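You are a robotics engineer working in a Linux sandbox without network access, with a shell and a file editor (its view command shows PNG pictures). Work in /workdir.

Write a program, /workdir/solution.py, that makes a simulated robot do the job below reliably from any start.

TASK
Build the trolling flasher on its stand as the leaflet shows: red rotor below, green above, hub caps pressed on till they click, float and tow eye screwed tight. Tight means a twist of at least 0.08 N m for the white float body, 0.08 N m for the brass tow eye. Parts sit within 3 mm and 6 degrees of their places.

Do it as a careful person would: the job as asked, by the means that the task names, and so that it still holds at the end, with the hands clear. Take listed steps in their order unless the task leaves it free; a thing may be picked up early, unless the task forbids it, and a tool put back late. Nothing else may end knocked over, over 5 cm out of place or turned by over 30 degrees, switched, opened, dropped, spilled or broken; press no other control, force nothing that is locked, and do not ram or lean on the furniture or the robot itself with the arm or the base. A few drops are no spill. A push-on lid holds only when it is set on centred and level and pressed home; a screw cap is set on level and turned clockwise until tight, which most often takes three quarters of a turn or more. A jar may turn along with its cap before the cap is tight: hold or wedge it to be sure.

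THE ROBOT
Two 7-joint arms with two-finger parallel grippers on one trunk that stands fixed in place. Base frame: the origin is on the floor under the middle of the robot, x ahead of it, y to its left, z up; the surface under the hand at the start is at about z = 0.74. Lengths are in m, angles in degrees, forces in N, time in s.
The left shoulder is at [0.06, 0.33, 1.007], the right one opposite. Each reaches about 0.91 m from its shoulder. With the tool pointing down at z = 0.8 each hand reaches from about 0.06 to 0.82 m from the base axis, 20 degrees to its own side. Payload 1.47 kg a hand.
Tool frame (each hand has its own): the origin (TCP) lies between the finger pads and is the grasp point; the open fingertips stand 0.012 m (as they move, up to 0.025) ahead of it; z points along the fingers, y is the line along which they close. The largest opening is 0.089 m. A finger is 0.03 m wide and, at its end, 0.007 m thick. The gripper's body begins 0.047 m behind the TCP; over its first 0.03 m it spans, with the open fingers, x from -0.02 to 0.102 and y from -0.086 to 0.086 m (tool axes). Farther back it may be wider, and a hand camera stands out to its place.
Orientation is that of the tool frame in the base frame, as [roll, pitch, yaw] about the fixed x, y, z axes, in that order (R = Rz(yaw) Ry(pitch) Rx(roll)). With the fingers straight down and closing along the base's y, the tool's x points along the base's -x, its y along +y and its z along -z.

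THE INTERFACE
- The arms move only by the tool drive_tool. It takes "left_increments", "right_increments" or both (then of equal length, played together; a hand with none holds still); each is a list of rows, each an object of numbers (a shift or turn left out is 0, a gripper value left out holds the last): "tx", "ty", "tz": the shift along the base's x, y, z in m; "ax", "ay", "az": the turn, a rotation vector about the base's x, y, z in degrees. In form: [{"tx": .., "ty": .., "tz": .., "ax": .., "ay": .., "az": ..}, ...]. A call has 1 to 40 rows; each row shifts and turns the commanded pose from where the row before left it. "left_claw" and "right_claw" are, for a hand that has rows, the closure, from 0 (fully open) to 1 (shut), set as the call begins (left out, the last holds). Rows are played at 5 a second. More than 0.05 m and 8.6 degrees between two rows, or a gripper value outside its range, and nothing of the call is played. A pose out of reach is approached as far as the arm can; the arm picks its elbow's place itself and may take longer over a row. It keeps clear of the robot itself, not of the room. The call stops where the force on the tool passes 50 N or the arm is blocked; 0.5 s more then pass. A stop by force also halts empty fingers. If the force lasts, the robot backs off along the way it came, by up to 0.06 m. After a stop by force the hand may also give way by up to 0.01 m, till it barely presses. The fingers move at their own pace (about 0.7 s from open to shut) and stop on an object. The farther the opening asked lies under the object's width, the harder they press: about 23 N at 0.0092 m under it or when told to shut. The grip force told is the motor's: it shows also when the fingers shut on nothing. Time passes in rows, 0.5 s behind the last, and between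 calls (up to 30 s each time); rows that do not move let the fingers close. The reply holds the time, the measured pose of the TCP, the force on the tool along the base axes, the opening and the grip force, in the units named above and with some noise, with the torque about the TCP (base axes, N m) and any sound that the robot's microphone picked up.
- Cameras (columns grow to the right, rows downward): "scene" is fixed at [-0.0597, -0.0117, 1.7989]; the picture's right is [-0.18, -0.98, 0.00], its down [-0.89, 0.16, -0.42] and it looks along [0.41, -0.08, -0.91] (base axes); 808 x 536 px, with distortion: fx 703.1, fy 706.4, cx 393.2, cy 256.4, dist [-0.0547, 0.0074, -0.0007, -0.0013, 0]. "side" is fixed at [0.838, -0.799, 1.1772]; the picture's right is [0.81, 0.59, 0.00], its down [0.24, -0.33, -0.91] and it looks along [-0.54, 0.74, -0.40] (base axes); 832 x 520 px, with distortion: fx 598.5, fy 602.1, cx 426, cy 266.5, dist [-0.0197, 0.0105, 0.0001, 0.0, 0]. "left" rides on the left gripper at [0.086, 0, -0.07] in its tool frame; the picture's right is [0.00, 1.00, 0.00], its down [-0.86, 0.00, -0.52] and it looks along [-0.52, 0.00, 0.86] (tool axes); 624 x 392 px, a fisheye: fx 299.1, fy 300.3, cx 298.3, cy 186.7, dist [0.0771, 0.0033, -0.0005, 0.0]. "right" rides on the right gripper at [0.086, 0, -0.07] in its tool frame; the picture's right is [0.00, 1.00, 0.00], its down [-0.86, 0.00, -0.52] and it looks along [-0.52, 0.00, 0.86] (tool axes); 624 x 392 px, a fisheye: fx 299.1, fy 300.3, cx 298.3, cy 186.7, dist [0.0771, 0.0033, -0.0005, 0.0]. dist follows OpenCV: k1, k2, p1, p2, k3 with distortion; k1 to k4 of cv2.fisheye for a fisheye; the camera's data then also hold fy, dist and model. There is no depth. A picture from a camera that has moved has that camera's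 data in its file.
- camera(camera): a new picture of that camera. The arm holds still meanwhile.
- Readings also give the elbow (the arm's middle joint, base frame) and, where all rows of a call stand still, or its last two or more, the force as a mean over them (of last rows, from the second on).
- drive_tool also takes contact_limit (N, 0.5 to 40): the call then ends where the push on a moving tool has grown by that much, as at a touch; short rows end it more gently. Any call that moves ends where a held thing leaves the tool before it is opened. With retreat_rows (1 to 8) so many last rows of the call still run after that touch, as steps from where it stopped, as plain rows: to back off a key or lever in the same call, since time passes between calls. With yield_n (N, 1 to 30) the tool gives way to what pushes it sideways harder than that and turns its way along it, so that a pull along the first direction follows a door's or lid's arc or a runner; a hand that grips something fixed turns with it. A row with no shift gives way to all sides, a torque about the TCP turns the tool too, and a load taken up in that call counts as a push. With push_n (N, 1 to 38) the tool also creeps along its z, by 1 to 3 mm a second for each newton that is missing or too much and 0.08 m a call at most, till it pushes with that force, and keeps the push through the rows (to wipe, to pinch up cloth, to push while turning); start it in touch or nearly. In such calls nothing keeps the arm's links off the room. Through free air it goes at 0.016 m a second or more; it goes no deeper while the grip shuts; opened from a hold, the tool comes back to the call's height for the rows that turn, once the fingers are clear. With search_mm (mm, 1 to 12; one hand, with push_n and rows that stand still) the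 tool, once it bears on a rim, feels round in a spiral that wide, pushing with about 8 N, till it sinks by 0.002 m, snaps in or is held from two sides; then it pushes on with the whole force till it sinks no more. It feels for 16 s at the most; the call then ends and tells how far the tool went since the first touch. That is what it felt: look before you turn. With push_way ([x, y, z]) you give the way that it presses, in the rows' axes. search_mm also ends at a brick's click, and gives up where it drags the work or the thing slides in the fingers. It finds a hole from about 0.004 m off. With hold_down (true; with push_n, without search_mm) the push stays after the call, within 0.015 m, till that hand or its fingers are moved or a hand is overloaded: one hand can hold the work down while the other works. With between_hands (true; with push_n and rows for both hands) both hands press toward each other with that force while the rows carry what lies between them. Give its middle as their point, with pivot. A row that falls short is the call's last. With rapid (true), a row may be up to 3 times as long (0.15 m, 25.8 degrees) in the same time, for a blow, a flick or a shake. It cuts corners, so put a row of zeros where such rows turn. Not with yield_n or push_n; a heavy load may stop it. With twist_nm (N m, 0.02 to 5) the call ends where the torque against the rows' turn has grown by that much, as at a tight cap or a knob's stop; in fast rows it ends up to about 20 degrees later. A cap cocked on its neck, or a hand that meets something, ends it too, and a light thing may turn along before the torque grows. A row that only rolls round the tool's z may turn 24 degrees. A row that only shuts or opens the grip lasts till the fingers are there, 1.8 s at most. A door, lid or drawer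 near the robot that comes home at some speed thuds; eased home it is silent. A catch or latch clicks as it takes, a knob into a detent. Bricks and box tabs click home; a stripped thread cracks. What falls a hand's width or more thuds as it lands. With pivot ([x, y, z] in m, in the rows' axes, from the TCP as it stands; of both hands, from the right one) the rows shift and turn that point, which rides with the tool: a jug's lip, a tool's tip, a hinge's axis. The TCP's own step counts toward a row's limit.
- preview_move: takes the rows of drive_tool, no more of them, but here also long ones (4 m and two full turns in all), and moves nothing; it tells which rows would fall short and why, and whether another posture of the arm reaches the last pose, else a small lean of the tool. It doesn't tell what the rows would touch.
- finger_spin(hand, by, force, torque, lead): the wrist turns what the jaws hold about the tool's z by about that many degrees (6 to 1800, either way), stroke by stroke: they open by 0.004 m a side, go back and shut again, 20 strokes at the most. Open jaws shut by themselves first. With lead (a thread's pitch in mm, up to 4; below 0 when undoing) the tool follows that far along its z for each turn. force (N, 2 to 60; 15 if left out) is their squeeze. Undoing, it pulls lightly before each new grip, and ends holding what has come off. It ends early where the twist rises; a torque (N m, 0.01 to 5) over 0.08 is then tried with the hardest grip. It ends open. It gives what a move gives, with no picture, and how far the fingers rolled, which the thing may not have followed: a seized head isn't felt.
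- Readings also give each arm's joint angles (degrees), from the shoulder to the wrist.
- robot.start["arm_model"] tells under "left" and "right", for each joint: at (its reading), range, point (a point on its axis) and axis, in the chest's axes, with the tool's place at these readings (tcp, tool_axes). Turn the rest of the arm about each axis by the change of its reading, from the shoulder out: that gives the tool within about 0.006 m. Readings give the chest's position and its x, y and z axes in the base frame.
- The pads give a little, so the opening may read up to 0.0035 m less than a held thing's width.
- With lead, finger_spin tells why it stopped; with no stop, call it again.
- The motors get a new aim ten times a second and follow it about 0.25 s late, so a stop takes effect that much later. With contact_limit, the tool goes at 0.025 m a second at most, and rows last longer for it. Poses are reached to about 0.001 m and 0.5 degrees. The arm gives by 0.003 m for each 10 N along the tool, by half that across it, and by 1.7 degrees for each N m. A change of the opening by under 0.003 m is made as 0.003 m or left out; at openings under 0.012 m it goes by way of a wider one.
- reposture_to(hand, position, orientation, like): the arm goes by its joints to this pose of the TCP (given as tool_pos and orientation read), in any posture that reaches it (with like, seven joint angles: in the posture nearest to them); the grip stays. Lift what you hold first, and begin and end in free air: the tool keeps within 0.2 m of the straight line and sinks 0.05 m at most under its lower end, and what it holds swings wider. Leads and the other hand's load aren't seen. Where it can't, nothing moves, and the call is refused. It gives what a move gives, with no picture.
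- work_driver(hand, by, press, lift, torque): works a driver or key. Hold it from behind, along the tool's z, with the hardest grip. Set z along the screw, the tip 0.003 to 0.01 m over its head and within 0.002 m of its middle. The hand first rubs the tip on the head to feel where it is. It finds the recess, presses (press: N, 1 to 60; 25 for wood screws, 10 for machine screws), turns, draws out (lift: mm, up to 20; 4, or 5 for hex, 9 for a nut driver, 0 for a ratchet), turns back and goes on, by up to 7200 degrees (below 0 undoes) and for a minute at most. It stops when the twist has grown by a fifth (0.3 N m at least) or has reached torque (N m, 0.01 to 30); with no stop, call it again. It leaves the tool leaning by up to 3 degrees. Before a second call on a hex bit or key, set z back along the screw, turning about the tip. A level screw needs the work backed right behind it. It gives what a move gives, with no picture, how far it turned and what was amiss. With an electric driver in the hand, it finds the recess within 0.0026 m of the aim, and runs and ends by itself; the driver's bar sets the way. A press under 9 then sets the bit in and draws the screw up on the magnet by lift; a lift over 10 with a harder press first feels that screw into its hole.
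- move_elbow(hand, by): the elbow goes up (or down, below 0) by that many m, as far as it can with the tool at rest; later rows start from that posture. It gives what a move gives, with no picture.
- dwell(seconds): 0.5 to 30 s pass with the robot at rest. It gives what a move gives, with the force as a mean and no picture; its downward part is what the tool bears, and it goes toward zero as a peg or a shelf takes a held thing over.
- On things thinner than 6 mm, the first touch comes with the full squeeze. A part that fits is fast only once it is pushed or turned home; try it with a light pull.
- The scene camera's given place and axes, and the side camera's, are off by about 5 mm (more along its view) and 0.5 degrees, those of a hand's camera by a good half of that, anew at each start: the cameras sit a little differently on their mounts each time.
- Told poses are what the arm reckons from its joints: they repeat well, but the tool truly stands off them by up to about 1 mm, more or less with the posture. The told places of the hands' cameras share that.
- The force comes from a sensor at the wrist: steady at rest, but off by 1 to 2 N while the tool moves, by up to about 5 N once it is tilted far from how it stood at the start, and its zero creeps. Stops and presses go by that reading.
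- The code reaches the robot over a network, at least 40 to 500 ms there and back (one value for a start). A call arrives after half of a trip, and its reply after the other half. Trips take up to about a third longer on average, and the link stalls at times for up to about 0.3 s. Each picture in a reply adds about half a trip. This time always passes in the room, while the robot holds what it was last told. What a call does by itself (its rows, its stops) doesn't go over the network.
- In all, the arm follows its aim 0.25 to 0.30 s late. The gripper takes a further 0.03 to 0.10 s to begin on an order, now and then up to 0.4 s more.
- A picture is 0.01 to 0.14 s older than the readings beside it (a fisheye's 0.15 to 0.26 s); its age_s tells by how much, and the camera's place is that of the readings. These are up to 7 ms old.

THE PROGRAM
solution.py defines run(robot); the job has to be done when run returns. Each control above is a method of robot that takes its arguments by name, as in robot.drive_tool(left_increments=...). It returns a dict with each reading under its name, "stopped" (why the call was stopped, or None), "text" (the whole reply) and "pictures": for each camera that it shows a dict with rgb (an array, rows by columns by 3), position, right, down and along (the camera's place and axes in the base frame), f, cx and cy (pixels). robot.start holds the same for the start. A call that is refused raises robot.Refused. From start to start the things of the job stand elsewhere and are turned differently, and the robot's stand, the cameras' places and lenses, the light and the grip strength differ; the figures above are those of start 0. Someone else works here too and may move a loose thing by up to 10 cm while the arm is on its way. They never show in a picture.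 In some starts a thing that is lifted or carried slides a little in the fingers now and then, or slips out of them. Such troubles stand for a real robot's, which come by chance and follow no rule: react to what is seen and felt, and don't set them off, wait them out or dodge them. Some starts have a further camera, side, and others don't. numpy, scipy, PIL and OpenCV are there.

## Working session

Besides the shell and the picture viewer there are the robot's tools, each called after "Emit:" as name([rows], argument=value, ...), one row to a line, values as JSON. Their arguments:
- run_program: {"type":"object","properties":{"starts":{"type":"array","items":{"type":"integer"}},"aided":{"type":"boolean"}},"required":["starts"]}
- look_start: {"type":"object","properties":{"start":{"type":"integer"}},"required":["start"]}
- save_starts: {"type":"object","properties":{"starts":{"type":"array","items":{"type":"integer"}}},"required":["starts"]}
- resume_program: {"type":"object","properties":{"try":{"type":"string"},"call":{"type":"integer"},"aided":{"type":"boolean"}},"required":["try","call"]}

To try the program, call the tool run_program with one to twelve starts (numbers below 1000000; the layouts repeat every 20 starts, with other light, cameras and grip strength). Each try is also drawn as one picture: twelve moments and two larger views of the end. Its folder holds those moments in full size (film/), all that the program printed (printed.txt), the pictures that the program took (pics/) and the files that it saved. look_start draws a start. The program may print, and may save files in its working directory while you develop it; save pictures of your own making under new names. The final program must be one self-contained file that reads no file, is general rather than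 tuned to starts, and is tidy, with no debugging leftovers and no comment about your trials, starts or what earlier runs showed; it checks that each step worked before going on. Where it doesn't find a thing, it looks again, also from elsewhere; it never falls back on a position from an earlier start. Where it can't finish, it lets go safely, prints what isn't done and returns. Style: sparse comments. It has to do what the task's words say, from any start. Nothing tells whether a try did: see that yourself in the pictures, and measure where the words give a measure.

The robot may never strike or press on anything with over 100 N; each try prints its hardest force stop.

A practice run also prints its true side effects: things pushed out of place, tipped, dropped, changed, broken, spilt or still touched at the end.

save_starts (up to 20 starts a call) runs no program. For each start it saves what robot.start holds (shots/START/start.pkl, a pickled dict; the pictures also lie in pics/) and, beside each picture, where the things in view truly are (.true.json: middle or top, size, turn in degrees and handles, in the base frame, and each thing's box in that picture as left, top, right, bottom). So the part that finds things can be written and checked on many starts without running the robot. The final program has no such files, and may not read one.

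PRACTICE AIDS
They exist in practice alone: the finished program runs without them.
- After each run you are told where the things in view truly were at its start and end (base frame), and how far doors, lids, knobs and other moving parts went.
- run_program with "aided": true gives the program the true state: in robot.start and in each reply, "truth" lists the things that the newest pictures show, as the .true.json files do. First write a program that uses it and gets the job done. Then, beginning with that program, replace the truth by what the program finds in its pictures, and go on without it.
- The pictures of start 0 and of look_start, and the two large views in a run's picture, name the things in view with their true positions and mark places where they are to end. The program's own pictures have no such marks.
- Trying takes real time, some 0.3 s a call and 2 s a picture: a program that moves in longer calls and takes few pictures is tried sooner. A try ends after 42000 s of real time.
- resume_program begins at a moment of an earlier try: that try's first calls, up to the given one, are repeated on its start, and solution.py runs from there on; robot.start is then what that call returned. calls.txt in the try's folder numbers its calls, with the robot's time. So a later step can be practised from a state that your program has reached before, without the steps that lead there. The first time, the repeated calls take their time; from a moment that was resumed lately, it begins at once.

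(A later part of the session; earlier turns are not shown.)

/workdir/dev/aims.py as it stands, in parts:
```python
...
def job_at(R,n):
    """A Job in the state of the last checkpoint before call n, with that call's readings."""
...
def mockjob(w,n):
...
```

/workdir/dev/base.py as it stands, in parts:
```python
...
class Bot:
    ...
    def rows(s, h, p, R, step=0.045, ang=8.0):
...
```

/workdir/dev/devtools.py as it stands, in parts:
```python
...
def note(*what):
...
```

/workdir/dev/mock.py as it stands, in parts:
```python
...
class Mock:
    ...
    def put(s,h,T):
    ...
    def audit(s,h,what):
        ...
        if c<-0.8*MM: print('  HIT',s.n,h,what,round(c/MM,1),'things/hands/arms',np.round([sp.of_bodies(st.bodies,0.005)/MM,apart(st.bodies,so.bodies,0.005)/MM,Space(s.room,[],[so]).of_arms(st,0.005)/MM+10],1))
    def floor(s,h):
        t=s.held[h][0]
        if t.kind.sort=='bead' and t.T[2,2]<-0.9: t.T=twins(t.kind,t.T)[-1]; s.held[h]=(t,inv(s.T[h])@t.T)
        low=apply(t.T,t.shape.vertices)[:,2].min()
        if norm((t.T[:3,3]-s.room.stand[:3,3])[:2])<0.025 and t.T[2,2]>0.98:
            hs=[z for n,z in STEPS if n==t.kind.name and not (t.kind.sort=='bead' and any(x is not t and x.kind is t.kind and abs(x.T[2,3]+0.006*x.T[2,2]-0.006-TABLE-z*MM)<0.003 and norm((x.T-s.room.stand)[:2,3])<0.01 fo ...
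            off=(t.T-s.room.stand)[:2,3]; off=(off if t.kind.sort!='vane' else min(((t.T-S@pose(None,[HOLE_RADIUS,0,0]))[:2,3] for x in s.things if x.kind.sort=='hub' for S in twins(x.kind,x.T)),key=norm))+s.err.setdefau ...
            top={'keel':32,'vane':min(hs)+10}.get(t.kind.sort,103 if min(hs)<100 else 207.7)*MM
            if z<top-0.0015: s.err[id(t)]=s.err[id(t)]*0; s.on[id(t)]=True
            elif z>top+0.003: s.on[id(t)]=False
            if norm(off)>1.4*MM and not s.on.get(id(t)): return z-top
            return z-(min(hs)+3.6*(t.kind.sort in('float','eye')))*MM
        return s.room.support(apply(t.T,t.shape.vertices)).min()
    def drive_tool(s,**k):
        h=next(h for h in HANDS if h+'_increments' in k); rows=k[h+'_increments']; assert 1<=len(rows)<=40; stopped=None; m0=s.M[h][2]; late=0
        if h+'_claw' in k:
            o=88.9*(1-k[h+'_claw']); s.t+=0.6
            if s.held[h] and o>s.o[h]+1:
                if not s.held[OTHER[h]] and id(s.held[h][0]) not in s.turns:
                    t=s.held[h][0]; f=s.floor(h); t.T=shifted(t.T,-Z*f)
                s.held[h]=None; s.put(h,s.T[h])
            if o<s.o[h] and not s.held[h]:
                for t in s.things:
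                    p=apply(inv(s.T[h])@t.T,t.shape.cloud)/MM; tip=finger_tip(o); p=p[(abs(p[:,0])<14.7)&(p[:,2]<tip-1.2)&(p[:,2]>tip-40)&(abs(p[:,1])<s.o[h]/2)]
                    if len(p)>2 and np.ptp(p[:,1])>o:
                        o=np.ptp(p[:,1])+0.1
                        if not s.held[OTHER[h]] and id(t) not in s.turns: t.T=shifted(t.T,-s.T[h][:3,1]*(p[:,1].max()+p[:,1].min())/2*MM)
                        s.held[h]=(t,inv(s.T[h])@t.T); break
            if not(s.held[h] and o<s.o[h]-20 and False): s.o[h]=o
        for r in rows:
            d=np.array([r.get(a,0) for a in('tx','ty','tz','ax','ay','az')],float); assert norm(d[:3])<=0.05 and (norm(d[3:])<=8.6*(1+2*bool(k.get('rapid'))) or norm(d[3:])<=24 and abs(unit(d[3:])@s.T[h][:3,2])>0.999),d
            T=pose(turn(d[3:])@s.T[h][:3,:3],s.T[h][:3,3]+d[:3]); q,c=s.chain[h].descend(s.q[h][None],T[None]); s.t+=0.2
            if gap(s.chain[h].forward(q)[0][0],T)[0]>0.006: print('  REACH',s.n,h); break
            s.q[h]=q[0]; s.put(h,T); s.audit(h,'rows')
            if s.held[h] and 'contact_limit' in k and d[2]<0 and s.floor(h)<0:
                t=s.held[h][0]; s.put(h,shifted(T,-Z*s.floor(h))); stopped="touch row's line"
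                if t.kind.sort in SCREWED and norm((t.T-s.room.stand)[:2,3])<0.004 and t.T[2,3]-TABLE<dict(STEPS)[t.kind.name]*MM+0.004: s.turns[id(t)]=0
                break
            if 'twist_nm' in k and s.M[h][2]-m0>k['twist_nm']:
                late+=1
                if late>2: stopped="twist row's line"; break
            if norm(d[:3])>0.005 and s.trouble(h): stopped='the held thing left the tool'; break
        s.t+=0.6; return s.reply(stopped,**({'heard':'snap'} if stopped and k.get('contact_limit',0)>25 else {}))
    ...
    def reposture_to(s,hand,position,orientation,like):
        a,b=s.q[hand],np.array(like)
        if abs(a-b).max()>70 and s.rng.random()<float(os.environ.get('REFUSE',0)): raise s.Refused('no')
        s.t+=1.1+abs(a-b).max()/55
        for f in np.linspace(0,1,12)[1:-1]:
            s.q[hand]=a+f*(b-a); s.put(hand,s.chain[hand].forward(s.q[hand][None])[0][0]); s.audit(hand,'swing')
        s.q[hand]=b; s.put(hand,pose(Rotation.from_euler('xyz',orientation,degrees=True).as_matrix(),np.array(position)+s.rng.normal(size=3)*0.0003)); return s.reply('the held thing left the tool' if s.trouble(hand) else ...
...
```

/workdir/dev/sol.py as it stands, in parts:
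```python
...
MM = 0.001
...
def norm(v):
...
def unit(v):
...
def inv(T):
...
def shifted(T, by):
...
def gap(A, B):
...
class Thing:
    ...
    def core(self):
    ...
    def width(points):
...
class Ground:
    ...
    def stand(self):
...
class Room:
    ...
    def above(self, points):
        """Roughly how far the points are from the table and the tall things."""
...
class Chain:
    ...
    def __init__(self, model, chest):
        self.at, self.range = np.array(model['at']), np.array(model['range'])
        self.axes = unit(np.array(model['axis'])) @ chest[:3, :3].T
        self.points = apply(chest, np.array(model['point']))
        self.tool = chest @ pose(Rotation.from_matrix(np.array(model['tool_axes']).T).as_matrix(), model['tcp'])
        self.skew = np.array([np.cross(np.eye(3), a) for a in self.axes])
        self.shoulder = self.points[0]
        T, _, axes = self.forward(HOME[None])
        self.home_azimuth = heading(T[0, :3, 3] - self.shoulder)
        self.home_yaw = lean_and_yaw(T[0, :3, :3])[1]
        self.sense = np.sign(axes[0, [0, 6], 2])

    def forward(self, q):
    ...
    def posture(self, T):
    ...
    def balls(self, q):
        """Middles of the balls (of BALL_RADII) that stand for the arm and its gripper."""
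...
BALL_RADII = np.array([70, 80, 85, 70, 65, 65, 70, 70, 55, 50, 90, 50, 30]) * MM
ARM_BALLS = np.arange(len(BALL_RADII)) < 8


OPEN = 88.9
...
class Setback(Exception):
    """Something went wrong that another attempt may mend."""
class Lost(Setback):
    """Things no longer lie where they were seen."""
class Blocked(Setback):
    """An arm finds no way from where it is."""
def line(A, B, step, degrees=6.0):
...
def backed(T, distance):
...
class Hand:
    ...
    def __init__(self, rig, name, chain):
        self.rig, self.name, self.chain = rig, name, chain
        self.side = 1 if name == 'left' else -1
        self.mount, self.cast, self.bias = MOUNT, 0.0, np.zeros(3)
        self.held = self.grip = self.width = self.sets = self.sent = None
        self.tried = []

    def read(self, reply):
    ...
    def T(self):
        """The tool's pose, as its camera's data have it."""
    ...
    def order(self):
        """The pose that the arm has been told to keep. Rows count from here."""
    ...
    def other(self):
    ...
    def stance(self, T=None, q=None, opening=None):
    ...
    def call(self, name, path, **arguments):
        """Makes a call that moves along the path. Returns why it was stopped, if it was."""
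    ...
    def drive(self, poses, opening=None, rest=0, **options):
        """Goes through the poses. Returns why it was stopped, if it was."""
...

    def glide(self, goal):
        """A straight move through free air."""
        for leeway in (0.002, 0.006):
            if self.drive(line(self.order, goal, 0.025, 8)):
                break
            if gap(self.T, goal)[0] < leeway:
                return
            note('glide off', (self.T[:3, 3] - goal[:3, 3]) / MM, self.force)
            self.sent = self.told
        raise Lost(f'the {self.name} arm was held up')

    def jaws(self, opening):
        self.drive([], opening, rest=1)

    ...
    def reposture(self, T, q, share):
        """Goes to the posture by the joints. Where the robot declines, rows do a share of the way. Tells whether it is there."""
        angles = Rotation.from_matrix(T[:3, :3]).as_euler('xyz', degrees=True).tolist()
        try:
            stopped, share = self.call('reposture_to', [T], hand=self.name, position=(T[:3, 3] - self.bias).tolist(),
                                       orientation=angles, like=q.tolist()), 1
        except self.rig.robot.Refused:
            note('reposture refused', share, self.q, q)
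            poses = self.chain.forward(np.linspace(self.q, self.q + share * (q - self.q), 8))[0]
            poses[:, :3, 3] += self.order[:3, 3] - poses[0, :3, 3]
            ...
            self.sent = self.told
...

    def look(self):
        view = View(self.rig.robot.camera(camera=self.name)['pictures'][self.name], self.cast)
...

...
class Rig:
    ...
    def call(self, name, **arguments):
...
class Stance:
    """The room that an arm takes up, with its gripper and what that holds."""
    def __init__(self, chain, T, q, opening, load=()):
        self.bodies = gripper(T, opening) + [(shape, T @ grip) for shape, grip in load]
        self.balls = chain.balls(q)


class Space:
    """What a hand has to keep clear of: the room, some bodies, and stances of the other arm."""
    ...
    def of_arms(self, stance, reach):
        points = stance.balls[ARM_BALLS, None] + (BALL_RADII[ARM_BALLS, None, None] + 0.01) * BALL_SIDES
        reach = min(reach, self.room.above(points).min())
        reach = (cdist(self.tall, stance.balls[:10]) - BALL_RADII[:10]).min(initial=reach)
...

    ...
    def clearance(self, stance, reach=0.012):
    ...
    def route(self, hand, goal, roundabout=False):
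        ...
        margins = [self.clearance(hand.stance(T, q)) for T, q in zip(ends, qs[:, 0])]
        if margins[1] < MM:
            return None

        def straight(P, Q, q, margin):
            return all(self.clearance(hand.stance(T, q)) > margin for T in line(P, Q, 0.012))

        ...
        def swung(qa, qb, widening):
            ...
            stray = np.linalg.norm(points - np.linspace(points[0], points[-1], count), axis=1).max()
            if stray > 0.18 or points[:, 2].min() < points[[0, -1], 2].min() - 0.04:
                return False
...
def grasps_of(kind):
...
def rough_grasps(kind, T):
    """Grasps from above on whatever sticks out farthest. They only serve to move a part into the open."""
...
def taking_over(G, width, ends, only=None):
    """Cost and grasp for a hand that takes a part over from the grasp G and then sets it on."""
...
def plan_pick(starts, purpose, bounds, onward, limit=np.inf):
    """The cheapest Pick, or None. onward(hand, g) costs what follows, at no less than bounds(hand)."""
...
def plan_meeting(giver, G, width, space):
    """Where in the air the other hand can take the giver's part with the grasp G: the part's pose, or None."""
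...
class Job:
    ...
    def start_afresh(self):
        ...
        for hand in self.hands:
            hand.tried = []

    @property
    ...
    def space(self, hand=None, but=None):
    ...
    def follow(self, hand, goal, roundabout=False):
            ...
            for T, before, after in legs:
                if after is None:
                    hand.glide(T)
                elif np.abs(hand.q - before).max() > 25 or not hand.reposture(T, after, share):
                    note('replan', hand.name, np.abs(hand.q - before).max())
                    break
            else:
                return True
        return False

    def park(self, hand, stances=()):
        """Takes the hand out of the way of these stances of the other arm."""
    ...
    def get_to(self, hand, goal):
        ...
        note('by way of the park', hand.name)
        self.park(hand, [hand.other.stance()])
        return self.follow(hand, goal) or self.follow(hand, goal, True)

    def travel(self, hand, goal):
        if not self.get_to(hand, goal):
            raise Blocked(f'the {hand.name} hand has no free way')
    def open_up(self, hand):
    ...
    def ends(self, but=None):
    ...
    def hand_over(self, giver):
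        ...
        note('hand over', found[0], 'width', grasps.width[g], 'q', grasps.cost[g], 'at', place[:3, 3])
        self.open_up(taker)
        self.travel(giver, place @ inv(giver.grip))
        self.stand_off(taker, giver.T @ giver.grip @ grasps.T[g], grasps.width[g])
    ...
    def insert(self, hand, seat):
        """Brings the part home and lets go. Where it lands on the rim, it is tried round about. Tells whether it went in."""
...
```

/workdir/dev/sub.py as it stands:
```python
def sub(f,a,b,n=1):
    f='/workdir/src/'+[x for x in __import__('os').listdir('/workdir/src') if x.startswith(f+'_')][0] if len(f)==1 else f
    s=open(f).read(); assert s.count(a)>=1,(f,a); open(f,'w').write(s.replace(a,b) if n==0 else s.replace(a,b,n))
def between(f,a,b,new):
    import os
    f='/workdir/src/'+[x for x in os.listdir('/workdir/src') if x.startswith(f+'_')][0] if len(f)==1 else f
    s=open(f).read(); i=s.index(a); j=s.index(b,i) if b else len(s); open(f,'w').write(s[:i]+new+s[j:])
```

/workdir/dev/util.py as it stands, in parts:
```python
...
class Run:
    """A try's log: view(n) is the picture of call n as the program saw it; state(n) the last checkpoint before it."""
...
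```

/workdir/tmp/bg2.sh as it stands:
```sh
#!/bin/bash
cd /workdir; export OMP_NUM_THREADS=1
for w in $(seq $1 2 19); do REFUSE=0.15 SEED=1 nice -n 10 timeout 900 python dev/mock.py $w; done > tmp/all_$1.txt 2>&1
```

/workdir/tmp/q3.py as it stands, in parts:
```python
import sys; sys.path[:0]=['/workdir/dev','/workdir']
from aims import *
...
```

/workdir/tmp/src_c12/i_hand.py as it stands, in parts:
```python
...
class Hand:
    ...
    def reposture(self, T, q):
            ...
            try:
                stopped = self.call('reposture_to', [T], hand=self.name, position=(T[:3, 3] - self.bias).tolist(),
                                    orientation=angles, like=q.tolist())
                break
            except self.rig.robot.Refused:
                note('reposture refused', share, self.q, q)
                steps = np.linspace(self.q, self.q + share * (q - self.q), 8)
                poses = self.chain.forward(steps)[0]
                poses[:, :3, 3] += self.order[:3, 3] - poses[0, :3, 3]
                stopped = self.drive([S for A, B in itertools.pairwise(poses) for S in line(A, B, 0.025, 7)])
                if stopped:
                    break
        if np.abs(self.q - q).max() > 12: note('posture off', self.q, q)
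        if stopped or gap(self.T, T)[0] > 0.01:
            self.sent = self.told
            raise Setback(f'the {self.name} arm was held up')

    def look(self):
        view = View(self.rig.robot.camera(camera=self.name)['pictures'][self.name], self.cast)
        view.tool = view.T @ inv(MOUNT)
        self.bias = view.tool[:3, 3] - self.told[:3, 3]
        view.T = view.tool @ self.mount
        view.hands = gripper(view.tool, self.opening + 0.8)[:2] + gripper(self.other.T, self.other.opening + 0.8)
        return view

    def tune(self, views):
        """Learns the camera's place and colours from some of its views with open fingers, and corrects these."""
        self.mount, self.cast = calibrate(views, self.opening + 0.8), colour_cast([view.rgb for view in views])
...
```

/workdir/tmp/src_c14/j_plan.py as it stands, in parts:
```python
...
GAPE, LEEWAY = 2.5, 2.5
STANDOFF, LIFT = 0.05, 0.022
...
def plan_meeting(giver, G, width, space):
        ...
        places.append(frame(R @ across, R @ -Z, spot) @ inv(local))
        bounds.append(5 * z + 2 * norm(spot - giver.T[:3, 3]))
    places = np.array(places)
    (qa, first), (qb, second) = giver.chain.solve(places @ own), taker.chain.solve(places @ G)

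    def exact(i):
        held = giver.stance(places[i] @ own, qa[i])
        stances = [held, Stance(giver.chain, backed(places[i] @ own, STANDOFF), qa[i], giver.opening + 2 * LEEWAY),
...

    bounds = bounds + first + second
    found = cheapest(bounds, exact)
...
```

```bash
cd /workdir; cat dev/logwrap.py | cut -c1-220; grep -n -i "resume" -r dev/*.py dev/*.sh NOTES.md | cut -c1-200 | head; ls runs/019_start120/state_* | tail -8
```

```text
# ---- development only


_CAP = 2800


class _Logged:
    def __init__(self, robot):
        self.robot, self.Refused, self.start = robot, robot.Refused, robot.start
        self.file = open('log.pkl', 'wb')
        self.n = 0
        self.keep('start', {}, robot.start)

    def keep(self, name, args, reply):
        if isinstance(reply, dict):
            reply = dict(reply)
            if 'pictures' in reply:
                reply['pictures'] = {k: {a: b for a, b in v.items() if a != 'rgb'} for k, v in reply['pictures'].items()}
        _pickle.dump((name, args, reply, _time.process_time()), self.file)
        self.file.flush()

    def __getattr__(self, name):
        def call(**args):
            try:
                reply = getattr(self.robot, name)(**args)
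            except self.robot.Refused as e:
                self.keep(name, args, str(e))
                self.n += 1
                raise
            self.keep(name, args, reply)
            self.n += 1
            if isinstance(reply, dict) and 'time' in reply:
                _state['time'] = reply['time']
            _state['n'] = self.n
            if _state['time'] > _CAP:
                raise TimeoutError('development time cap')
            return reply
        return call


_run = run


def run(robot):
    _state['file'] = 'notes.txt'
    try:
        _run(_Logged(robot))
    except Exception:
        note(_tb.format_exc())
        print(_tb.format_exc()[-700:])
    import resource
    print('cpu', round(_time.process_time()), 'calls', _state['n'], 'MB', resource.getrusage(0).ru_maxrss // 1024)
dev/devtools.py:86:def resumed(make, robot):
dev/devtools.py:87:    if not robot.start.get('time', 1) or not _os.path.exists('/workdir/tmp/resume.txt'):
dev/devtools.py:90:    name, n = open('/workdir/tmp/resume.txt').read().split()
dev/sol.py:2663:    resumed(Job, robot).build()
dev/sol.py:2749:def resumed(make, robot):
dev/sol.py:2750:    if not robot.start.get('time', 1) or not _os.path.exists('/workdir/tmp/resume.txt'):
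dev/sol.py:2753:    name, n = open('/workdir/tmp/resume.txt').read().split()
dev/strip.py:11:s='\n'.join(out).replace('resumed(Job, robot)','Job(robot)').replace('self.reply = reply =','reply =')
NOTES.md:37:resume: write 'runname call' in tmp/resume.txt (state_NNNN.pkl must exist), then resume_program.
runs/019_start120/state_0530.pkl
runs/019_start120/state_0543.pkl
runs/019_start120/state_0554.pkl
runs/019_start120/state_0567.pkl
runs/019_start120/state_0579.pkl
runs/019_start120/state_0609.pkl
runs/019_start120/state_0620.pkl
runs/019_start120/state_0632.pkl
```

```bash
cd /workdir; export OMP_NUM_THREADS=1; cat > tmp/ed.py <<'E'
import sys; sys.path.insert(0,'/workdir/dev')
from sub import sub,between
sub('h',"""        self.shoulder = self.points[0]
""","""        self.shoulder = self.points[0]
        self.other_foot = self.shoulder * [1, -1, 1] + np.outer((-0.2, -0.1, 0, 0.1), Z)
""")
sub('i',"""        self.tried = []
""","""        self.tried, self.balks = [], []
""")
between('i',"    def glide(self, goal):","    def jaws(",'''    def reaches(self, goal):
        """A straight move through free air. Tells whether the arm has made it."""
        for leeway in (0.002, 0.006):
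            if self.drive(line(self.order, goal, 0.025, 8)):
                raise Lost(f'the {self.name} arm was held up')
            if gap(self.T, goal)[0] < leeway:
                return True
            note('glide off', (self.T[:3, 3] - goal[:3, 3]) / MM, self.force)
            self.sent = self.told
        self.balk(goal)
        return False

    def glide(self, goal):
        if not self.reaches(goal):
            raise Blocked(f'the {self.name} arm gets no farther')

    def balk(self, goal):
        """Remembers that the arm would not go on from here towards the goal."""
        note('balk', self.name, self.T[:3, 3], goal[:3, 3])
        self.balks.append(shifted(self.T, 0.025 * unit(goal[:3, 3] - self.T[:3, 3])))

    def balks_at(self, T):
        return any(far < 0.02 and turned_by < 20 for far, turned_by in (gap(T, S) for S in self.balks))

''')
between('i',"        try:\n            stopped, share = self.call('reposture_to'","    def look(self):",'''        try:
            stopped = self.call('reposture_to', [T], hand=self.name, position=(T[:3, 3] - self.bias).tolist(),
                                orientation=angles, like=q.tolist())
        except self.rig.robot.Refused:
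            note('reposture refused', share, self.q, q)
            return self.sweep(self.q + share * (q - self.q)) and share == 1
        if stopped or gap(self.T, T)[0] > 0.01:
            self.sent = self.told
            raise Setback(f'the {self.name} arm was held up')
        return True

    def sweep(self, q):
        """Follows the tool's path to a posture with rows. Where that fails, it comes back the same way and tells so."""
        poses = self.chain.forward(np.linspace(self.q, q, 8))[0]
        poses[:, :3, 3] += self.order[:3, 3] - poses[0, :3, 3]
        way = [self.order] + [S for A, B in itertools.pairwise(poses) for S in line(A, B, 0.025, 7)]
        if not self.drive(way[1:], contact_limit=12) and gap(self.T, way[-1])[0] < 0.01:
            return True
        k = np.argmin([np.dot(gap(S, self.T), (1 / MM, 1)) for S in way[:-1]])
        self.sent = self.told
        self.balk(way[k + 1])
        self.drive(line(self.order, way[k], 0.025, 7) + way[:k][::-1], contact_limit=12)
        self.sent = self.told
        return False

''')
sub('i',"""        self.balls = chain.balls(q)
""","""        self.balls = chain.balls(q)
        self.from_foot = (cdist(self.balls, chain.other_foot).min(1) - BALL_RADII).min() - FOOT_RADIUS
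""")
sub('i',"reach = min(reach, self.room.above(points).min())","reach = min(reach, self.room.above(points).min(), stance.from_foot)")
sub('h',"ARM_BALLS = np.arange(len(BALL_RADII)) < 8\n","ARM_BALLS = np.arange(len(BALL_RADII)) < 8\nFOOT_RADIUS = 0.125\n")
sub('i',"        if margins[1] < MM:\n","        if margins[1] < MM or hand.balks_at(goal):\n")
sub('i',"return all(self.clearance(hand.stance(T, q)) > margin for T in line(P, Q, 0.012))","return all(self.clearance(hand.stance(T, q)) > margin and not hand.balks_at(T) for T in line(P, Q, 0.012))")
sub('i',"if stray > 0.18 or points[:, 2].min() < points[[0, -1], 2].min() - 0.04:","if stray > 0.18 or points[:, 2].min() < points[[0, -1], 2].min() - 0.04 or any(map(hand.balks_at, poses[1:])):")
between('l',"                if after is None:\n                    hand.glide(T)","            else:\n                return True",'''                if after is None:
                    there = hand.reaches(T)
                else:
                    there = np.abs(hand.q - before).max() <= 25 and hand.reposture(T, after, share)
                if not there:
                    note('replan', hand.name)
                    break
''')
sub('l',"            hand.tried = []\n","            hand.tried, hand.balks = [], []\n")
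sub('l',"""            self.park(hand, [hand.other.stance()])

    def withdraw""","""            self.park(hand, [hand.other.stance()])
        for hand in self.hands:
            hand.balks = []

    def withdraw""")
sub('l',"""        self.open_up(taker)
""","""        taker.tried.append(place @ grasps.T[g])
        self.open_up(taker)
""")
sub('j',"        bounds.append(5 * z + 2 * norm(spot - giver.T[:3, 3]))\n","        bounds.append(5 * z + 2 * norm(spot - giver.T[:3, 3]) + sum(gap(places[-1] @ G, T)[0] < 0.05 for T in taker.tried))\n")
between('j',"    def exact(i):\n        held = giver.stance(places[i] @ own, qa[i])","    bounds = bounds + first + second",'''    def drawn_back(hand, T, q, opening):
        there = hand.chain.posture(backed(T, 1.2 * STANDOFF))
        return there is not None and np.abs(there - q).max() < 45 and Stance(hand.chain, backed(T, STANDOFF), there, opening)

    def exact(i):
        A, B = places[i] @ own, places[i] @ G
        held, taking = giver.stance(A, qa[i]), Stance(taker.chain, B, qb[i], width + 2 * GAPE)
        leaving, coming = drawn_back(giver, A, qa[i], giver.opening + 2 * LEEWAY), drawn_back(taker, B, qb[i], OPEN)
        if (leaving and coming and all(space.clearance(stance, 0.02) > 0.018 for stance in (held, taking, leaving, coming))
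                and all(Space(space.room, [], [still]).of_arms(moving, 0.01) > 0.005
                        for still, moving in ((held, taking), (held, coming), (taking, leaving)))):
            return bounds[i], places[i]

''')
E
python tmp/ed.py; dev/build.sh; grep -n "goes_on\|^STANDOFF\|^LIFT" src/*.py; sed -n 80,112p dev/devtools.py | cut -c1-200; grep -n "def checkpoint" -A12 dev/devtools.py | cut -c1-220; sed -n '/^def cheapest/,/^$/p' src/j_plan.py
```

```text
src/h_arm.py:94:    def goes_on(self, q, T):
src/i_hand.py:362:                if hand.chain.goes_on(hand.q, aside) and hand.chain.goes_on(hand.q, above):
src/j_plan.py:6:STANDOFF, LIFT = 0.05, 0.022
    note('======== step', len(job.tower.parts), job.tower.complete or job.tower.wanted.name, [h.name for h in job.hands if h.held])
    if _state['file']:
        save_state(f"state_{_state['n']:04d}.pkl", dict(room=job.room, loose=job.loose, parts=job.tower.parts, surveys=job.surveys, extra={k: getattr(job, k) for k in ('surveyed', 'setbacks', 'misses'
                   hands={h.name: {k: getattr(h, k) for k in ('mount', 'cast', 'bias', 'held', 'grip', 'width', 'sets', 'told', 'q', 'opening', 'sent', 'tried')} for h in job.hands}))


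def resumed(make, robot):
    if not robot.start.get('time', 1) or not _os.path.exists('/workdir/tmp/resume.txt'):
        return make(robot)
    import glob
    name, n = open('/workdir/tmp/resume.txt').read().split()
    now, robot.start = robot.start, _pickle.load(open(f'/workdir/shots/{int(name.split("start")[1].split("_")[0]) % 20}/start.pkl', 'rb'))
    with open(f'/workdir/runs/{name}/log.pkl', 'rb') as f:
        first = _pickle.load(f)[2]
    if 'arm_model' in first: robot.start = first
    job, state = make(robot), load_state(f'/workdir/runs/{name}/state_{int(n):04d}.pkl')
    job.room = job.tower.room = state['room']
    job.loose, job.tower.parts, job.surveys = state['loose'], state['parts'], state['surveys']
    job.__dict__.update(state.get('extra', {'surveyed': True}))
    for h in job.hands: h.__dict__.update({'sent': state['hands'][h.name]['told'], **state['hands'][h.name]})
    job.rig.call('dwell', seconds=0.5)
    return job
79:def checkpoint(job):
80-    note('======== step', len(job.tower.parts), job.tower.complete or job.tower.wanted.name, [h.name for h in job.hands if h.held])
81-    if _state['file']:
82-        save_state(f"state_{_state['n']:04d}.pkl", dict(room=job.room, loose=job.loose, parts=job.tower.parts, surveys=job.surveys, extra={k: getattr(job, k) for k in ('surveyed', 'setbacks', 'misses', 'fastened', 'of
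83-                   hands={h.name: {k: getattr(h, k) for k in ('mount', 'cast', 'bias', 'held', 'grip', 'width', 'sets', 'told', 'q', 'opening', 'sent', 'tried')} for h in job.hands}))
84-
85-
86-def resumed(make, robot):
87-    if not robot.start.get('time', 1) or not _os.path.exists('/workdir/tmp/resume.txt'):
88-        return make(robot)
89-    import glob
90-    name, n = open('/workdir/tmp/resume.txt').read().split()
91-    now, robot.start = robot.start, _pickle.load(open(f'/workdir/shots/{int(name.split("start")[1].split("_")[0]) % 20}/start.pkl', 'rb'))
def cheapest(bounds, exact, tries=400):
    """The best of exact(i), a tuple that begins with a cost no less than bounds[i], or None."""
    best = None
    for i in np.argsort(bounds, kind='stable')[:tries]:
        if bounds[i] >= (best[0] - 0.15 if best else np.inf):
            break
        found = exact(i)
        if found and (not best or found[0] < best[0]):
            best = found
    return best
```

```bash
cd /workdir; export OMP_NUM_THREADS=1; python - <<'E'
import sys; sys.path.insert(0,'/workdir/dev')
from sub import sub
f='/workdir/dev/mock.py'
sub(f,"            s.q[h]=q[0]; s.put(h,T); s.audit(h,'rows')\n","""            if s.meets(h,q[0]): print('  SHORT',s.n,h); break
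            s.q[h]=q[0]; s.put(h,T); s.audit(h,'rows')
""")
sub(f,"    def floor(s,h):\n","""    def meets(s,h,q): return (cdist(s.chain[h].balls(q),s.chain[h].other_foot).min(1)-BALL_RADII).min()<float(os.environ.get('FOOT',0.11))
    def floor(s,h):
""")
sub(f,"        if abs(a-b).max()>70 and","        if s.meets(hand,b) or abs(a-b).max()>70 and")
E
cat > tmp/q4.py <<'E'
import sys; sys.path[:0]=['/workdir/dev','/workdir']
from aims import *
R=Run('019_start120'); job=job_at(R,620); giver=job.holder; taker=giver.other; ends=job.ends(); grasps=grasps_of(giver.held)
found=taking_over(inv(giver.grip),giver.width,ends[taker]); g=found[1]
for k in range(4):
    t=time.process_time(); place=plan_meeting(giver,grasps.T[g],grasps.width[g],job.space())
    if place is None: print(None); break
    T=place@grasps.T[g]; q=taker.chain.posture(backed(T,STANDOFF)); print(T[:3,3].round(3),T[:3,2].round(2),q.round(),round(Stance(taker.chain,T,q,OPEN).from_foot,3),round(time.process_time()-t,2)); taker.tried.append(T)
E
python tmp/q4.py
(nohup tmp/bg2.sh 0 >/dev/null 2>&1 &) ; (nohup tmp/bg2.sh 1 >/dev/null 2>&1 &); sleep 500; cat tmp/all_0.txt tmp/all_1.txt | cut -c1-140
```

```text
[ 0.395 -0.292  0.878] [ 0.58 -0.31 -0.75] [ 71.  27.  -5. 101. -53.  29. -73.] 0.028 0.15
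[ 0.395 -0.292  0.828] [ 0.58 -0.31 -0.75] [ 72.  32.  -6. 101. -60.  25. -66.] 0.033 0.12
[ 0.395 -0.292  0.938] [ 0.58 -0.31 -0.75] [ 71.  22.  -4.  99. -46.  34. -82.] 0.036 0.14
[ 0.396 -0.292  1.016] [ 0.28 -0.49 -0.83] [  62.   16.   -0.   96.   -2.   34. -113.] 0.081 0.19
start 0 The flasher is built.
  sim 982 calls 634 pics 139 twists [0.27, 0.35] cpu 114
start 2 The flasher is built.
  sim 978 calls 639 pics 137 twists [0.27, 0.35] cpu 83
start 4 The flasher is built.
  sim 978 calls 625 pics 139 twists [0.27, 0.35] cpu 88
start 6 The flasher is built.
  sim 997 calls 648 pics 139 twists [0.27, 0.34] cpu 92
start 8 The flasher is built.
  sim 1075 calls 677 pics 144 twists [0.27, 0.35] cpu 97
[508 t785 c74] SETBACK Setback the green vane had to be moved into the open
start 1 The flasher is built.
  sim 1032 calls 671 pics 143 twists [0.27, 0.35] cpu 111
[518 t766 c81] SETBACK Setback the green cap had to be moved into the open
[595 t880 c103] SETBACK Setback the eye had to be moved into the open
start 3 The flasher is built.
  sim 964 calls 623 pics 138 twists [0.21, 0.36] cpu 86
[549 t815 c80] SETBACK Setback the eye had to be moved into the open
start 5 The flasher is built.
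  sim 1079 calls 695 pics 149 twists [0.27, 0.34] cpu 104
[507 t764 c72] SETBACK Setback the green vane had to be moved into the open
[621 t929 c96] SETBACK Setback the eye had to be moved into the open
start 7     [('red vane', 0, np.float64(-1.7))] room [np.float64(6.0), np.float64(42.9), np.float64(94.4)] o 8.021715768166136 [0.329 0.086 
  HIT 175 left rows -1.7 things/hands/arms [-1.7  5.  15. ]
The flasher is built.
  sim 1055 calls 682 pics 152 twists [0.27, 0.35] cpu 104
[182 t255 c28] SETBACK Setback the red vane had to be moved into the open
[186 t261 c30] SETBACK Lost the red vane is not where it was
[203 t284 c34] SETBACK Setback the red vane had to be moved into the open
[221 t314 c38] SETBACK Setback the red vane had to be moved into the open
```

```bash
cd /workdir; sleep 480; cat tmp/all_0.txt tmp/all_1.txt | cut -c1-140 | grep -v "^    " | awk '/^start (9|1[0-9])/{p=1} /^start [0-8] /{p=0} p'; pgrep -fa mock.py; sed -n '/^\[50[0-9] /,/^\[53[5-9] /p' tmp/mock1/notes.txt | cut -c1-170 | head -40
```

```text
start 10 The flasher is built.
  sim 861 calls 568 pics 132 twists [0.27, 0.35] cpu 109
[455 t661 c88] SETBACK Setback the green cap had to be moved into the open
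start 12 The flasher is built.
  sim 994 calls 643 pics 144 twists [0.25, 0.34] cpu 101
[495 t741 c76] SETBACK Setback the green vane had to be moved into the open
start 14 The flasher is built.
  sim 1031 calls 675 pics 154 twists [0.27, 0.35] cpu 100
[156 t213 c26] SETBACK Setback the red vane had to be moved into the open
[207 t283 c32] SETBACK Setback the red vane had to be moved into the open
[525 t772 c76] SETBACK Setback the green vane had to be moved into the open
start 16 The flasher is built.
  sim 962 calls 609 pics 133 twists [0.27, 0.35] cpu 87
start 18 The flasher is built.
  sim 990 calls 645 pics 138 twists [0.27, 0.35] cpu 101
[563 t817 c92] SETBACK Setback the eye had to be moved into the open
start 9 The flasher is built.
  sim 922 calls 600 pics 135 twists [0.27, 0.35] cpu 90
start 11 The flasher is built.
  sim 941 calls 611 pics 136 twists [0.27, 0.34] cpu 101
[535 t787 c92] SETBACK Setback the eye had to be moved into the open
start 13 Not done: eye (the fingers missed the eye)
  sim 1019 calls 698 pics 154 twists [0.27] cpu 131
[164 t214 c28] SETBACK Setback the red vane had to be moved into the open
[594 t850 c96] SETBACK Lost the fingers missed the eye
[603 t865 c100] SETBACK Blocked the left hand has no free way
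[618 t889 c104] SETBACK Lost the fingers missed the eye
[627 t904 c109] SETBACK Blocked the left hand has no free way
[642 t927 c113] SETBACK Lost the fingers missed the eye
[652 t944 c118] SETBACK Blocked the left hand has no free way
[667 t968 c122] SETBACK Lost the fingers missed the eye
[677 t985 c127] SETBACK Blocked the left hand has no free way
[694 t1011 c132] SETBACK Lost the fingers missed the eye
start 15 The flasher is built.
  sim 922 calls 598 pics 133 twists [0.27, 0.35] cpu 94
start 17 The flasher is built.
  sim 983 calls 637 pics 141 twists [0.27, 0.35] cpu 98
[166 t226 c27] SETBACK Setback the red vane had to be moved into the open
[562 t829 c90] SETBACK Setback the eye had to be moved into the open
start 19 The flasher is built.
  sim 1055 calls 695 pics 154 twists [0.27, 0.36] cpu 123
[472 t693 c85] SETBACK Setback the green vane had to be moved into the open
[492 t721 c90] SETBACK Setback the green vane had to be moved into the open
[541 t790 c98] SETBACK Setback the green vane had to be moved into the open
[500 t742 c70] on tower green vane [0.23 0.33 0.13] [-0.23 -0.09 0.02] 0.99 0.83
[500 t742 c70] ======== step 15 green cap []
[506 t749 c72] flip -133.17
[506 t749 c72] examined green cap free 1371.41 moved [-0.11 0.12 -0.22] tilt 16.89 16.82 1.0 0.73
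[506 t749 c81] no plan
[506 t749 c81] plan 2.36 right width 17.4 q 2.08 lean 17.24 move model
[508 t751 c81] last look [ 0.03 -0.19 0.13] 0.09 1.0 0.72
[511 t756 c81] at grasp [-0.53 -0.01 0.07] [ 0.11 -0.35 -0.37] gape 4.5
[512 t757 c81] shut 17.49 of 17.4 [-0.1 -0.07 0.05] 0
[516 t764 c81] stopped right touch row's line [-0.02 -0.08 0.24] [0.01 0.02 0.03]
[516 t764 c81] put down [ 0.34 -0.16 0.75] up [0. 0. 1.] drop 1.0 [ 0.12 0.37 -0.82]
[518 t766 c81] SETBACK Setback the green cap had to be moved into the open
[518 t766 c81] ======== step 15 green cap []
[523 t773 c85] flip -156.47
[523 t773 c85] examined green cap flat 1688.03 moved [ 0.09 0.52 -0.33] tilt 0.0 0.08 1.0 0.75
[523 t773 c86] plan 1.9 right width 17.4 q 1.89 lean 0.08 set model
[525 t776 c86] last look [ 0.1 -0.13 -0.18] 0.03 1.0 0.8
[528 t780 c86] at grasp [-0.09 -0.23 0.34] [-0.19 -0.12 0.02] gape 4.5
[529 t781 c86] shut 17.32 of 17.4 [-0.15 -0.35 -0.24] 0
[530 t782 c86] ======== step 15 green cap ['right']
[530 t782 c86] making way for right
[533 t788 c86] reposture refused 0.25 [ 31.22 -28.87 0.01 144.89 -0.11 63.97 -15.96] [50.54 13.5 0. 94.9 0. 71.61 77.91]
[534 t790 c87] replan right
[534 t790 c87] reposture refused 0.33 [ 36.05 -18.28 0. 132.39 -0.08 65.88 7.51] [50.54 13.5 0. 94.9 0. 71.61 77.91]
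[535 t792 c87] replan right
```

```bash
cd /workdir; awk -F'[][ ]' '$2>=575 && $2<=655' tmp/mock13/notes.txt | cut -c1-190 | grep -v "flip \|survey"
```

```text
[576 t827 c91] on tower bead [ 0.83 -1.28 -0.15] [-0.98 0.11 -3.54] 0.96 0.96
[576 t827 c91] ======== step 17 eye []
[582 t833 c93] examined eye flat 864.64 moved [ 0.14 -0.26 -0.32] tilt 99.94 102.65 1.0 0.81
[582 t833 c94] no plan
[582 t833 c95] plan 7.86 left width 6.59 q 5.58 lean 0.0 move rough
[584 t834 c95] making way for left
[588 t842 c96] last look [-0.26 0.07 0.56] 0.2 1.0 0.75
[591 t846 c96] at grasp [-0.24 0.63 0.1 ] [ 0.15 -0. 0.21] gape 4.5
[592 t848 c96] shut 0.0 of 6.59 [-0.3 0.05 0.02] 0
[594 t850 c96] SETBACK Lost the fingers missed the eye
[594 t850 c96] ======== step 17 eye []
[594 t850 c96] making way for right
[600 t861 c98] examined eye flat 869.08 moved [ 0.08 -0.4 -0.4 ] tilt 99.94 102.66 0.99 0.8
[600 t861 c98] no plan
[600 t861 c100] plan 9.04 left width 7.4 q 6.3 lean 0.0 move rough
[602 t863 c100] making way for left
[603 t865 c100] by way of the park left
[603 t865 c100] roundabout left None
[603 t865 c100] SETBACK Blocked the left hand has no free way
[604 t867 c100] ======== step 17 eye []
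[607 t871 c102] examined eye flat 830.2 moved [-0. 0.08 0.02] tilt 102.66 102.55 1.0 0.81
[607 t871 c102] no plan
[607 t871 c104] plan 9.11 left width 6.59 q 5.6 lean 0.0 move rough
[607 t871 c104] making way for left
[612 t881 c104] last look [-0.21 0.09 0.69] 0.15 1.0 0.74
[615 t885 c104] at grasp [ 0.04 -0.12 -0.35] [ 0.04 -0.35 -0.08] gape 4.5
[616 t886 c104] shut 0.0 of 6.59 [-0.11 -0.07 -0.03] 0
[618 t889 c104] SETBACK Lost the fingers missed the eye
[618 t889 c104] ======== step 17 eye []
[618 t889 c104] making way for right
[624 t900 c106] examined eye flat 865.54 moved [ 0.09 -0.38 -0.38] tilt 99.94 102.67 0.99 0.79
[624 t900 c107] no plan
[624 t900 c108] plan 10.19 left width 7.41 q 6.26 lean 0.0 move rough
[626 t902 c108] making way for left
[627 t904 c109] by way of the park left
[627 t904 c109] roundabout left None
[627 t904 c109] SETBACK Blocked the left hand has no free way
[628 t906 c109] ======== step 17 eye []
[631 t910 c111] examined eye flat 835.13 moved [0.02 0.08 0.01] tilt 102.67 102.55 1.0 0.81
[631 t910 c111] no plan
[631 t910 c113] plan 10.3 left width 6.59 q 5.59 lean 0.0 move rough
[631 t910 c113] making way for left
[636 t919 c113] last look [-0.2 0.11 0.63] 0.16 1.0 0.74
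[639 t924 c113] at grasp [-0.27 -0.22 0.41] [-0. 0.26 -0.02] gape 4.5
[640 t925 c113] shut 0.0 of 6.59 [ 0.41 -0.03 -0.13] 0
[642 t927 c113] SETBACK Lost the fingers missed the eye
[642 t927 c113] ======== step 17 eye []
[642 t927 c113] making way for right
[648 t939 c115] examined eye flat 870.39 moved [ 0.06 -0.42 -0.41] tilt 99.94 102.67 0.99 0.78
[648 t939 c116] no plan
[648 t939 c118] plan 11.44 left width 7.4 q 6.31 lean 0.0 move rough
[650 t940 c118] making way for left
[650 t940 c118] reposture refused 0.25 [ 39.5 -13.54 1.22 159.62 -36.45 56.27 -99.61] [-24.71 -42.3 -0.92 151.23 6.82 57.66 -28.41]
[651 t942 c118] replan right
[652 t944 c118] by way of the park left
[652 t944 c118] roundabout left None
[652 t944 c118] SETBACK Blocked the left hand has no free way
[653 t946 c118] ======== step 17 eye []
```

```bash
cd /workdir; sed -n 1,150p src/j_plan.py
```

```text
# ------------------------------------------------------------------ grasps

# Room (mm a side) between pads and part before a grip, and on letting go.
GAPE, LEEWAY = 2.5, 2.5
STANDOFF, LIFT = 0.05, 0.022


def face(x=(0, 0), y=(0, 0), z=(0, 0)):
    return box(*[np.linspace(a, b, int((b - a) / 1.2) + 1) for a, b in (x, y, z)])


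def pinches(kind):
    """Ways to squeeze a part: closing direction, width, points between the pads, step between grasps, and a cost.

    The part can be set on from those that cost less than 0.5.
    """
    if kind.sort == 'keel':
        return [(Y, 12, face(x=(-18, 18), z=(0, 32)), 4, 0), (X, 36, face(y=(-6, 6), z=(0, 32)), 4, 0.3),
                (X, 5, face(z=(34, 86)), 5, 1), (Y, 5, face(z=(34, 86)), 5, 1)]
    if kind.sort == 'bead':
        return [(Y, 14.8, face(z=(1.5, 10.5)), 2, 0), (Z, 12, lathe((5, 6), sides=12), 3, 0.7)]
    if kind.sort == 'hub':
        return [(turn(Z * a) @ Y, *pinch) for a in range(0, 90, 15)
                for pinch in ((15, face(z=(11.5, 24)), 3, 0), (56, face(z=(0, 11.5)), 3, 0.3))]
    if kind.sort == 'cap':
        return [(Y, 17.4, face(z=(1.5, 10.3)), 1.5, 0), (Y, 47, face(z=(-2, 3.5)), 3, 1)]
    if kind.sort == 'float':
        return [(Y, 5, face(z=(46, 110)), 6, 0), (Y, 30, face(z=(15, 35)), 4, 0.5), (Y, 16, face(z=(0, 7.4)), 3, 0.7)]
    if kind.sort == 'eye':
        return [(Y, 4, face(x=(-10, 10), z=(13, 28)), 3, 0),
                (X, 26, face(y=(-2, 2), z=(13, 19)), 3, 1), (Z, 29.7, face(x=(-6, 6), y=(-2, 2), z=(14.85, 14.85)), 3, 1.2),
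                *[(turn(Z * a) @ X, 14, face(z=(0, 7.5)), 1.5, 0.5) for a in range(0, 180, 15)]]
    pitch = turn(X * (30 if kind.colour == RED else -30))
    return [(Y, 12, face(x=(-7.5, 11), z=(0, 11)), 2, 0),
            (pitch @ Z, 1, face(x=(22, 62), y=(-12, 12))[::3] @ pitch.T + [0, 0, 5.5], 6, 0.7),
            (Y, 8, face(x=(-4, 4), z=(-9, 0)), 3, 0.5), (X, 8, face(y=(-4, 4), z=(-9, 0)), 3, 0.5)]


def pad_places(faces, cloud, width, step):
    """Where the pads' ends may lie (x and z of the tool's axes, in which the points are given), with a cost for each."""
    reach = int((np.ptp(faces[:, 0]) / 2 + 13) / step)
    x = (faces[:, 0].min() + faces[:, 0].max()) / 2 + step * np.arange(-reach, reach + 1)
    z = np.arange(faces[:, 2].min() + 3.5, faces[:, 2].max() + 3.7 + step, min(step * 0.7, 4))
    grid = len(z), len(x)
    x, z = (a.reshape(-1, 1) for a in np.meshgrid(x, z))
    weight = np.clip(np.minimum(14.7 - np.abs(faces[:, 0] - x), 19.4 - np.abs(faces[:, 2] - z + 20.6)) / 2.5, 0, 1)
    share = weight / (weight.sum(1, keepdims=True) + 1e-9)
    middle = share @ faces
    spread = np.sqrt(np.maximum(share @ (faces ** 2).sum(1) - (middle ** 2).sum(1), 0)) * weight.max(1)
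    out, aside, ahead = np.abs(cloud[:, 1] - faces[0, 1]) - width / 2, np.abs(cloud[:, 0] - x), cloud[:, 2] - z
    finger = np.maximum(np.maximum(aside - 15, ahead), out - GAPE - np.where(ahead < -9, 14, 7.2))
    palm = np.maximum(aside - 32, ahead + finger_tip(width) + 47) - 3
    spare = np.minimum(np.where(out > 0.4, finger, 9), palm).min(1)
    cost = 2.5 / (spread + 0.01) + 0.015 * np.abs(middle[:, 0] - x[:, 0]) + 0.25 * np.maximum(0, 3 - spare)
    cost = np.where((spread > 1.3) & (spare > 1), cost, 99).reshape(grid)
    shallower = np.minimum.accumulate(np.vstack([np.full(grid[1], 99), cost[:-1]]))
    return np.c_[x, z, cost.ravel()][(cost < shallower - 0.02).ravel()]


class Grasps:
    """Poses of the tool in a part's frame. Those of one family differ only by a shift."""

    def __init__(self, rows):
        self.T, self.width, self.cost, self.sets, family = (np.array(column) for column in zip(*rows))
        _, self.first, self.family = np.unique(family, return_index=True, return_inverse=True)

    def fingers(self, gape):
        """Points on the fingers' ends, in the part's frame."""
        x, side, out, z = np.array([*itertools.product((-14, 0, 14), (-1, 1), (0, 7.2 + gape), (0,)),
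                                    *itertools.product((-15, 15), (-1, 1), (5,), (-9, -20))]).T
        tips = np.array([finger_tip(w) for w in self.width])[:, None]
        local = np.stack(np.broadcast_arrays(x, side * (self.width[:, None] / 2 + out), tips + z), -1) * MM
        return local @ self.T[:, :3, :3].transpose(0, 2, 1) + self.T[:, None, :3, 3]


@functools.cache
def grasps_of(kind):
    cloud = np.vstack([kind.shape.cloud, kind.shape.edge[kind.shape.sharp]]) / MM
    rows, families = [], itertools.count(0, 2)
    for closing, width, faces, step, extra in pinches(kind):
        for a in range(0, 360, 10 if kind.sort == 'vane' and not extra else 15):
            R = turn(closing * a) @ frame(closing, -Z if abs(closing[2]) < 0.8 else X)[:3, :3]
            family, y = next(families), faces[0] @ R[:, 1]
            for x, z, cost in pad_places(faces @ R, cloud @ R, width, step):
                T = pose(R, R @ [x, y, z - finger_tip(width)] * MM)
                straight = a == 0 and abs(x) < 0.1
                sets = extra < 0.5 and (straight or kind.sort not in ('cap', 'float', 'eye'))
                rows += [(T @ pose(turn(Z * 180 * k)), width, cost + extra, sets, family + k) for k in (0, 1)]
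    return Grasps(rows)


def rough_grasps(kind, T):
    """Grasps from above on whatever sticks out farthest. They only serve to move a part into the open."""
    rows = []
    for yaw in range(0, 360, 10):
        R = (inv(T) @ pointing_down(yaw, Z))[:3, :3]
        cloud, core = kind.shape.cloud @ R / MM, kind.core @ R / MM
        for x, tip in itertools.product(core[0] + np.arange(-16, 17, 4), cloud[:, 2].max() - np.array([1.2, 3, 6, 13.5])):
            inside = cloud[(np.abs(cloud[:, 0] - x) < 15) & (cloud[:, 2] < tip)]
            if len(inside) > 5 and cloud[:, 2].min() > tip - 60:
                low, high = inside[:, 1].min(), inside[:, 1].max()
                these, those = (inside[np.abs(inside[:, 1] - y) < 1][:, ::2] for y in (low, high))
                askew = np.linalg.norm(these[:, None] - those, axis=2).min() / (high - low + 1)
                if askew < 0.5 and high - low < 70:
                    G = pose(R, R @ [x, (low + high) / 2, tip - finger_tip(high - low)] * MM)
                    rim = min(min(tip - side[:, 1].min(), 15 - np.abs(side[:, 0] - x).min()) for side in (these, those))
                    lever = abs((these[:, 0].mean() + those[:, 0].mean()) / 2 - core[0])
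                    rows.append((G, high - low, 8 * askew + 5 / (rim + 0.5) + lever / 10, False, yaw))
    return Grasps(rows) if rows else grasps_of(kind)


def rests(kind, up, spots, drop, space):
    """Free poses of a part that hangs with `up` upward a little over the spots."""
    turns = [turn(Z * yaw) @ swing(up, Z) for yaw in range(0, 360, 30)]
    height = drop - ((kind.shape.vertices - kind.shape.middle) @ up).min()
    poses = [pose(R, spot + Z * height - R @ kind.shape.middle) for spot in spots for R in turns]
    return np.array([T for T in poses if space.of_bodies([(kind.shape, T)], 0.002) > 0.5 * MM])


def twins(kind, T):
    """The poses in which a part looks just as it does in this one."""
    poses = [T @ pose(turn(Z * a)) for a in range(0, 360, kind.spin or 15)]
    if kind.sort == 'bead':
        poses += [S @ pose(turn(X * 180), Z * 12 * MM) for S in poses]
    return np.array(poses)


def unspun(kind, T, before):
    """A round part's new pose, without the turn about its axis that no picture can show."""
    return T if kind.spin else pose(swing(before[:3, 2], T[:3, 2]) @ before[:3, :3], T[:3, 3])


def cheapest(bounds, exact, tries=400):
    """The best of exact(i), a tuple that begins with a cost no less than bounds[i], or None."""
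    best = None
    for i in np.argsort(bounds, kind='stable')[:tries]:
        if bounds[i] >= (best[0] - 0.15 if best else np.inf):
            break
        found = exact(i)
        if found and (not best or found[0] < best[0]):
            best = found
    return best


def crowding(clear):
    return np.where(clear > 0.7 * MM, 0.35 * np.maximum(0, 3.5 - clear / MM), np.inf)


class Holds:
```

```bash
cd /workdir; export OMP_NUM_THREADS=1; cat > tmp/q5.py <<'E'
import sys; sys.path[:0]=['/workdir/dev','/workdir']
from aims import *
job=mockjob(13,576); t=[t for t in job.loose if t.kind.sort=='eye'][0]
print('eye',t.core.round(3),t.T[:3,:3].round(2).T.tolist(),'stand',job.room.stand[:3,3].round(3),[T[:3,3].round(3) for _,T in job.room.trays])
for r in (0.125,0.0):
    sol.FOOT_RADIUS=r
    for name,grasps in (('model',grasps_of(t.kind)),('rough',rough_grasps(t.kind,t.T))):
        for h,holds in job.holds(t,grasps).items():
            p=plan_pick({h:holds},'move',lambda _:0,lambda *_:(0,))
            if p:
                T=p.place@grasps.T[p.g]; q=h.chain.posture(T)
                print(r,name,h.name,round(p.cost,2),'w',round(grasps.width[p.g],1),'gcost',round(grasps.cost[p.g],2),T[:3,3].round(3),T[:3,2].round(2),q.round(),round(Stance(h.chain,T,q,20).from_foot,3))
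            else: print(r,name,h.name,None,np.isfinite(holds.loose).sum(),np.isfinite(holds.bounds).sum())
E
python tmp/q5.py
```

```text
eye [ 0.263 -0.276  0.745] [[-0.92, -0.39, 0.01], [-0.06, 0.16, 0.98], [-0.39, 0.91, -0.17]] stand [ 0.454 -0.001  0.74 ] [array([0.39 , 0.242, 0.74 ]), array([ 0.391, -0.299,  0.74 ])]
0.125 model left None 2785 0
0.125 model right None 6155 0
0.125 rough left 12.87 w 8.9 gcost 10.53 [ 0.276 -0.277  0.778] [ 0. -0. -1.] [ 70.  47.  -0.  81.  -0.  53. -60.] 0.013
0.125 rough right None 0 0
0.0 model left None 2785 0
0.0 model right None 6155 0
0.0 rough left 3.63 w 26.0 gcost 1.2 [ 0.252 -0.271  0.766] [ 0. -0. -1.] [72. 45. -0. 86. -0. 49. 52.] 0.115
0.0 rough right None 0 0
```

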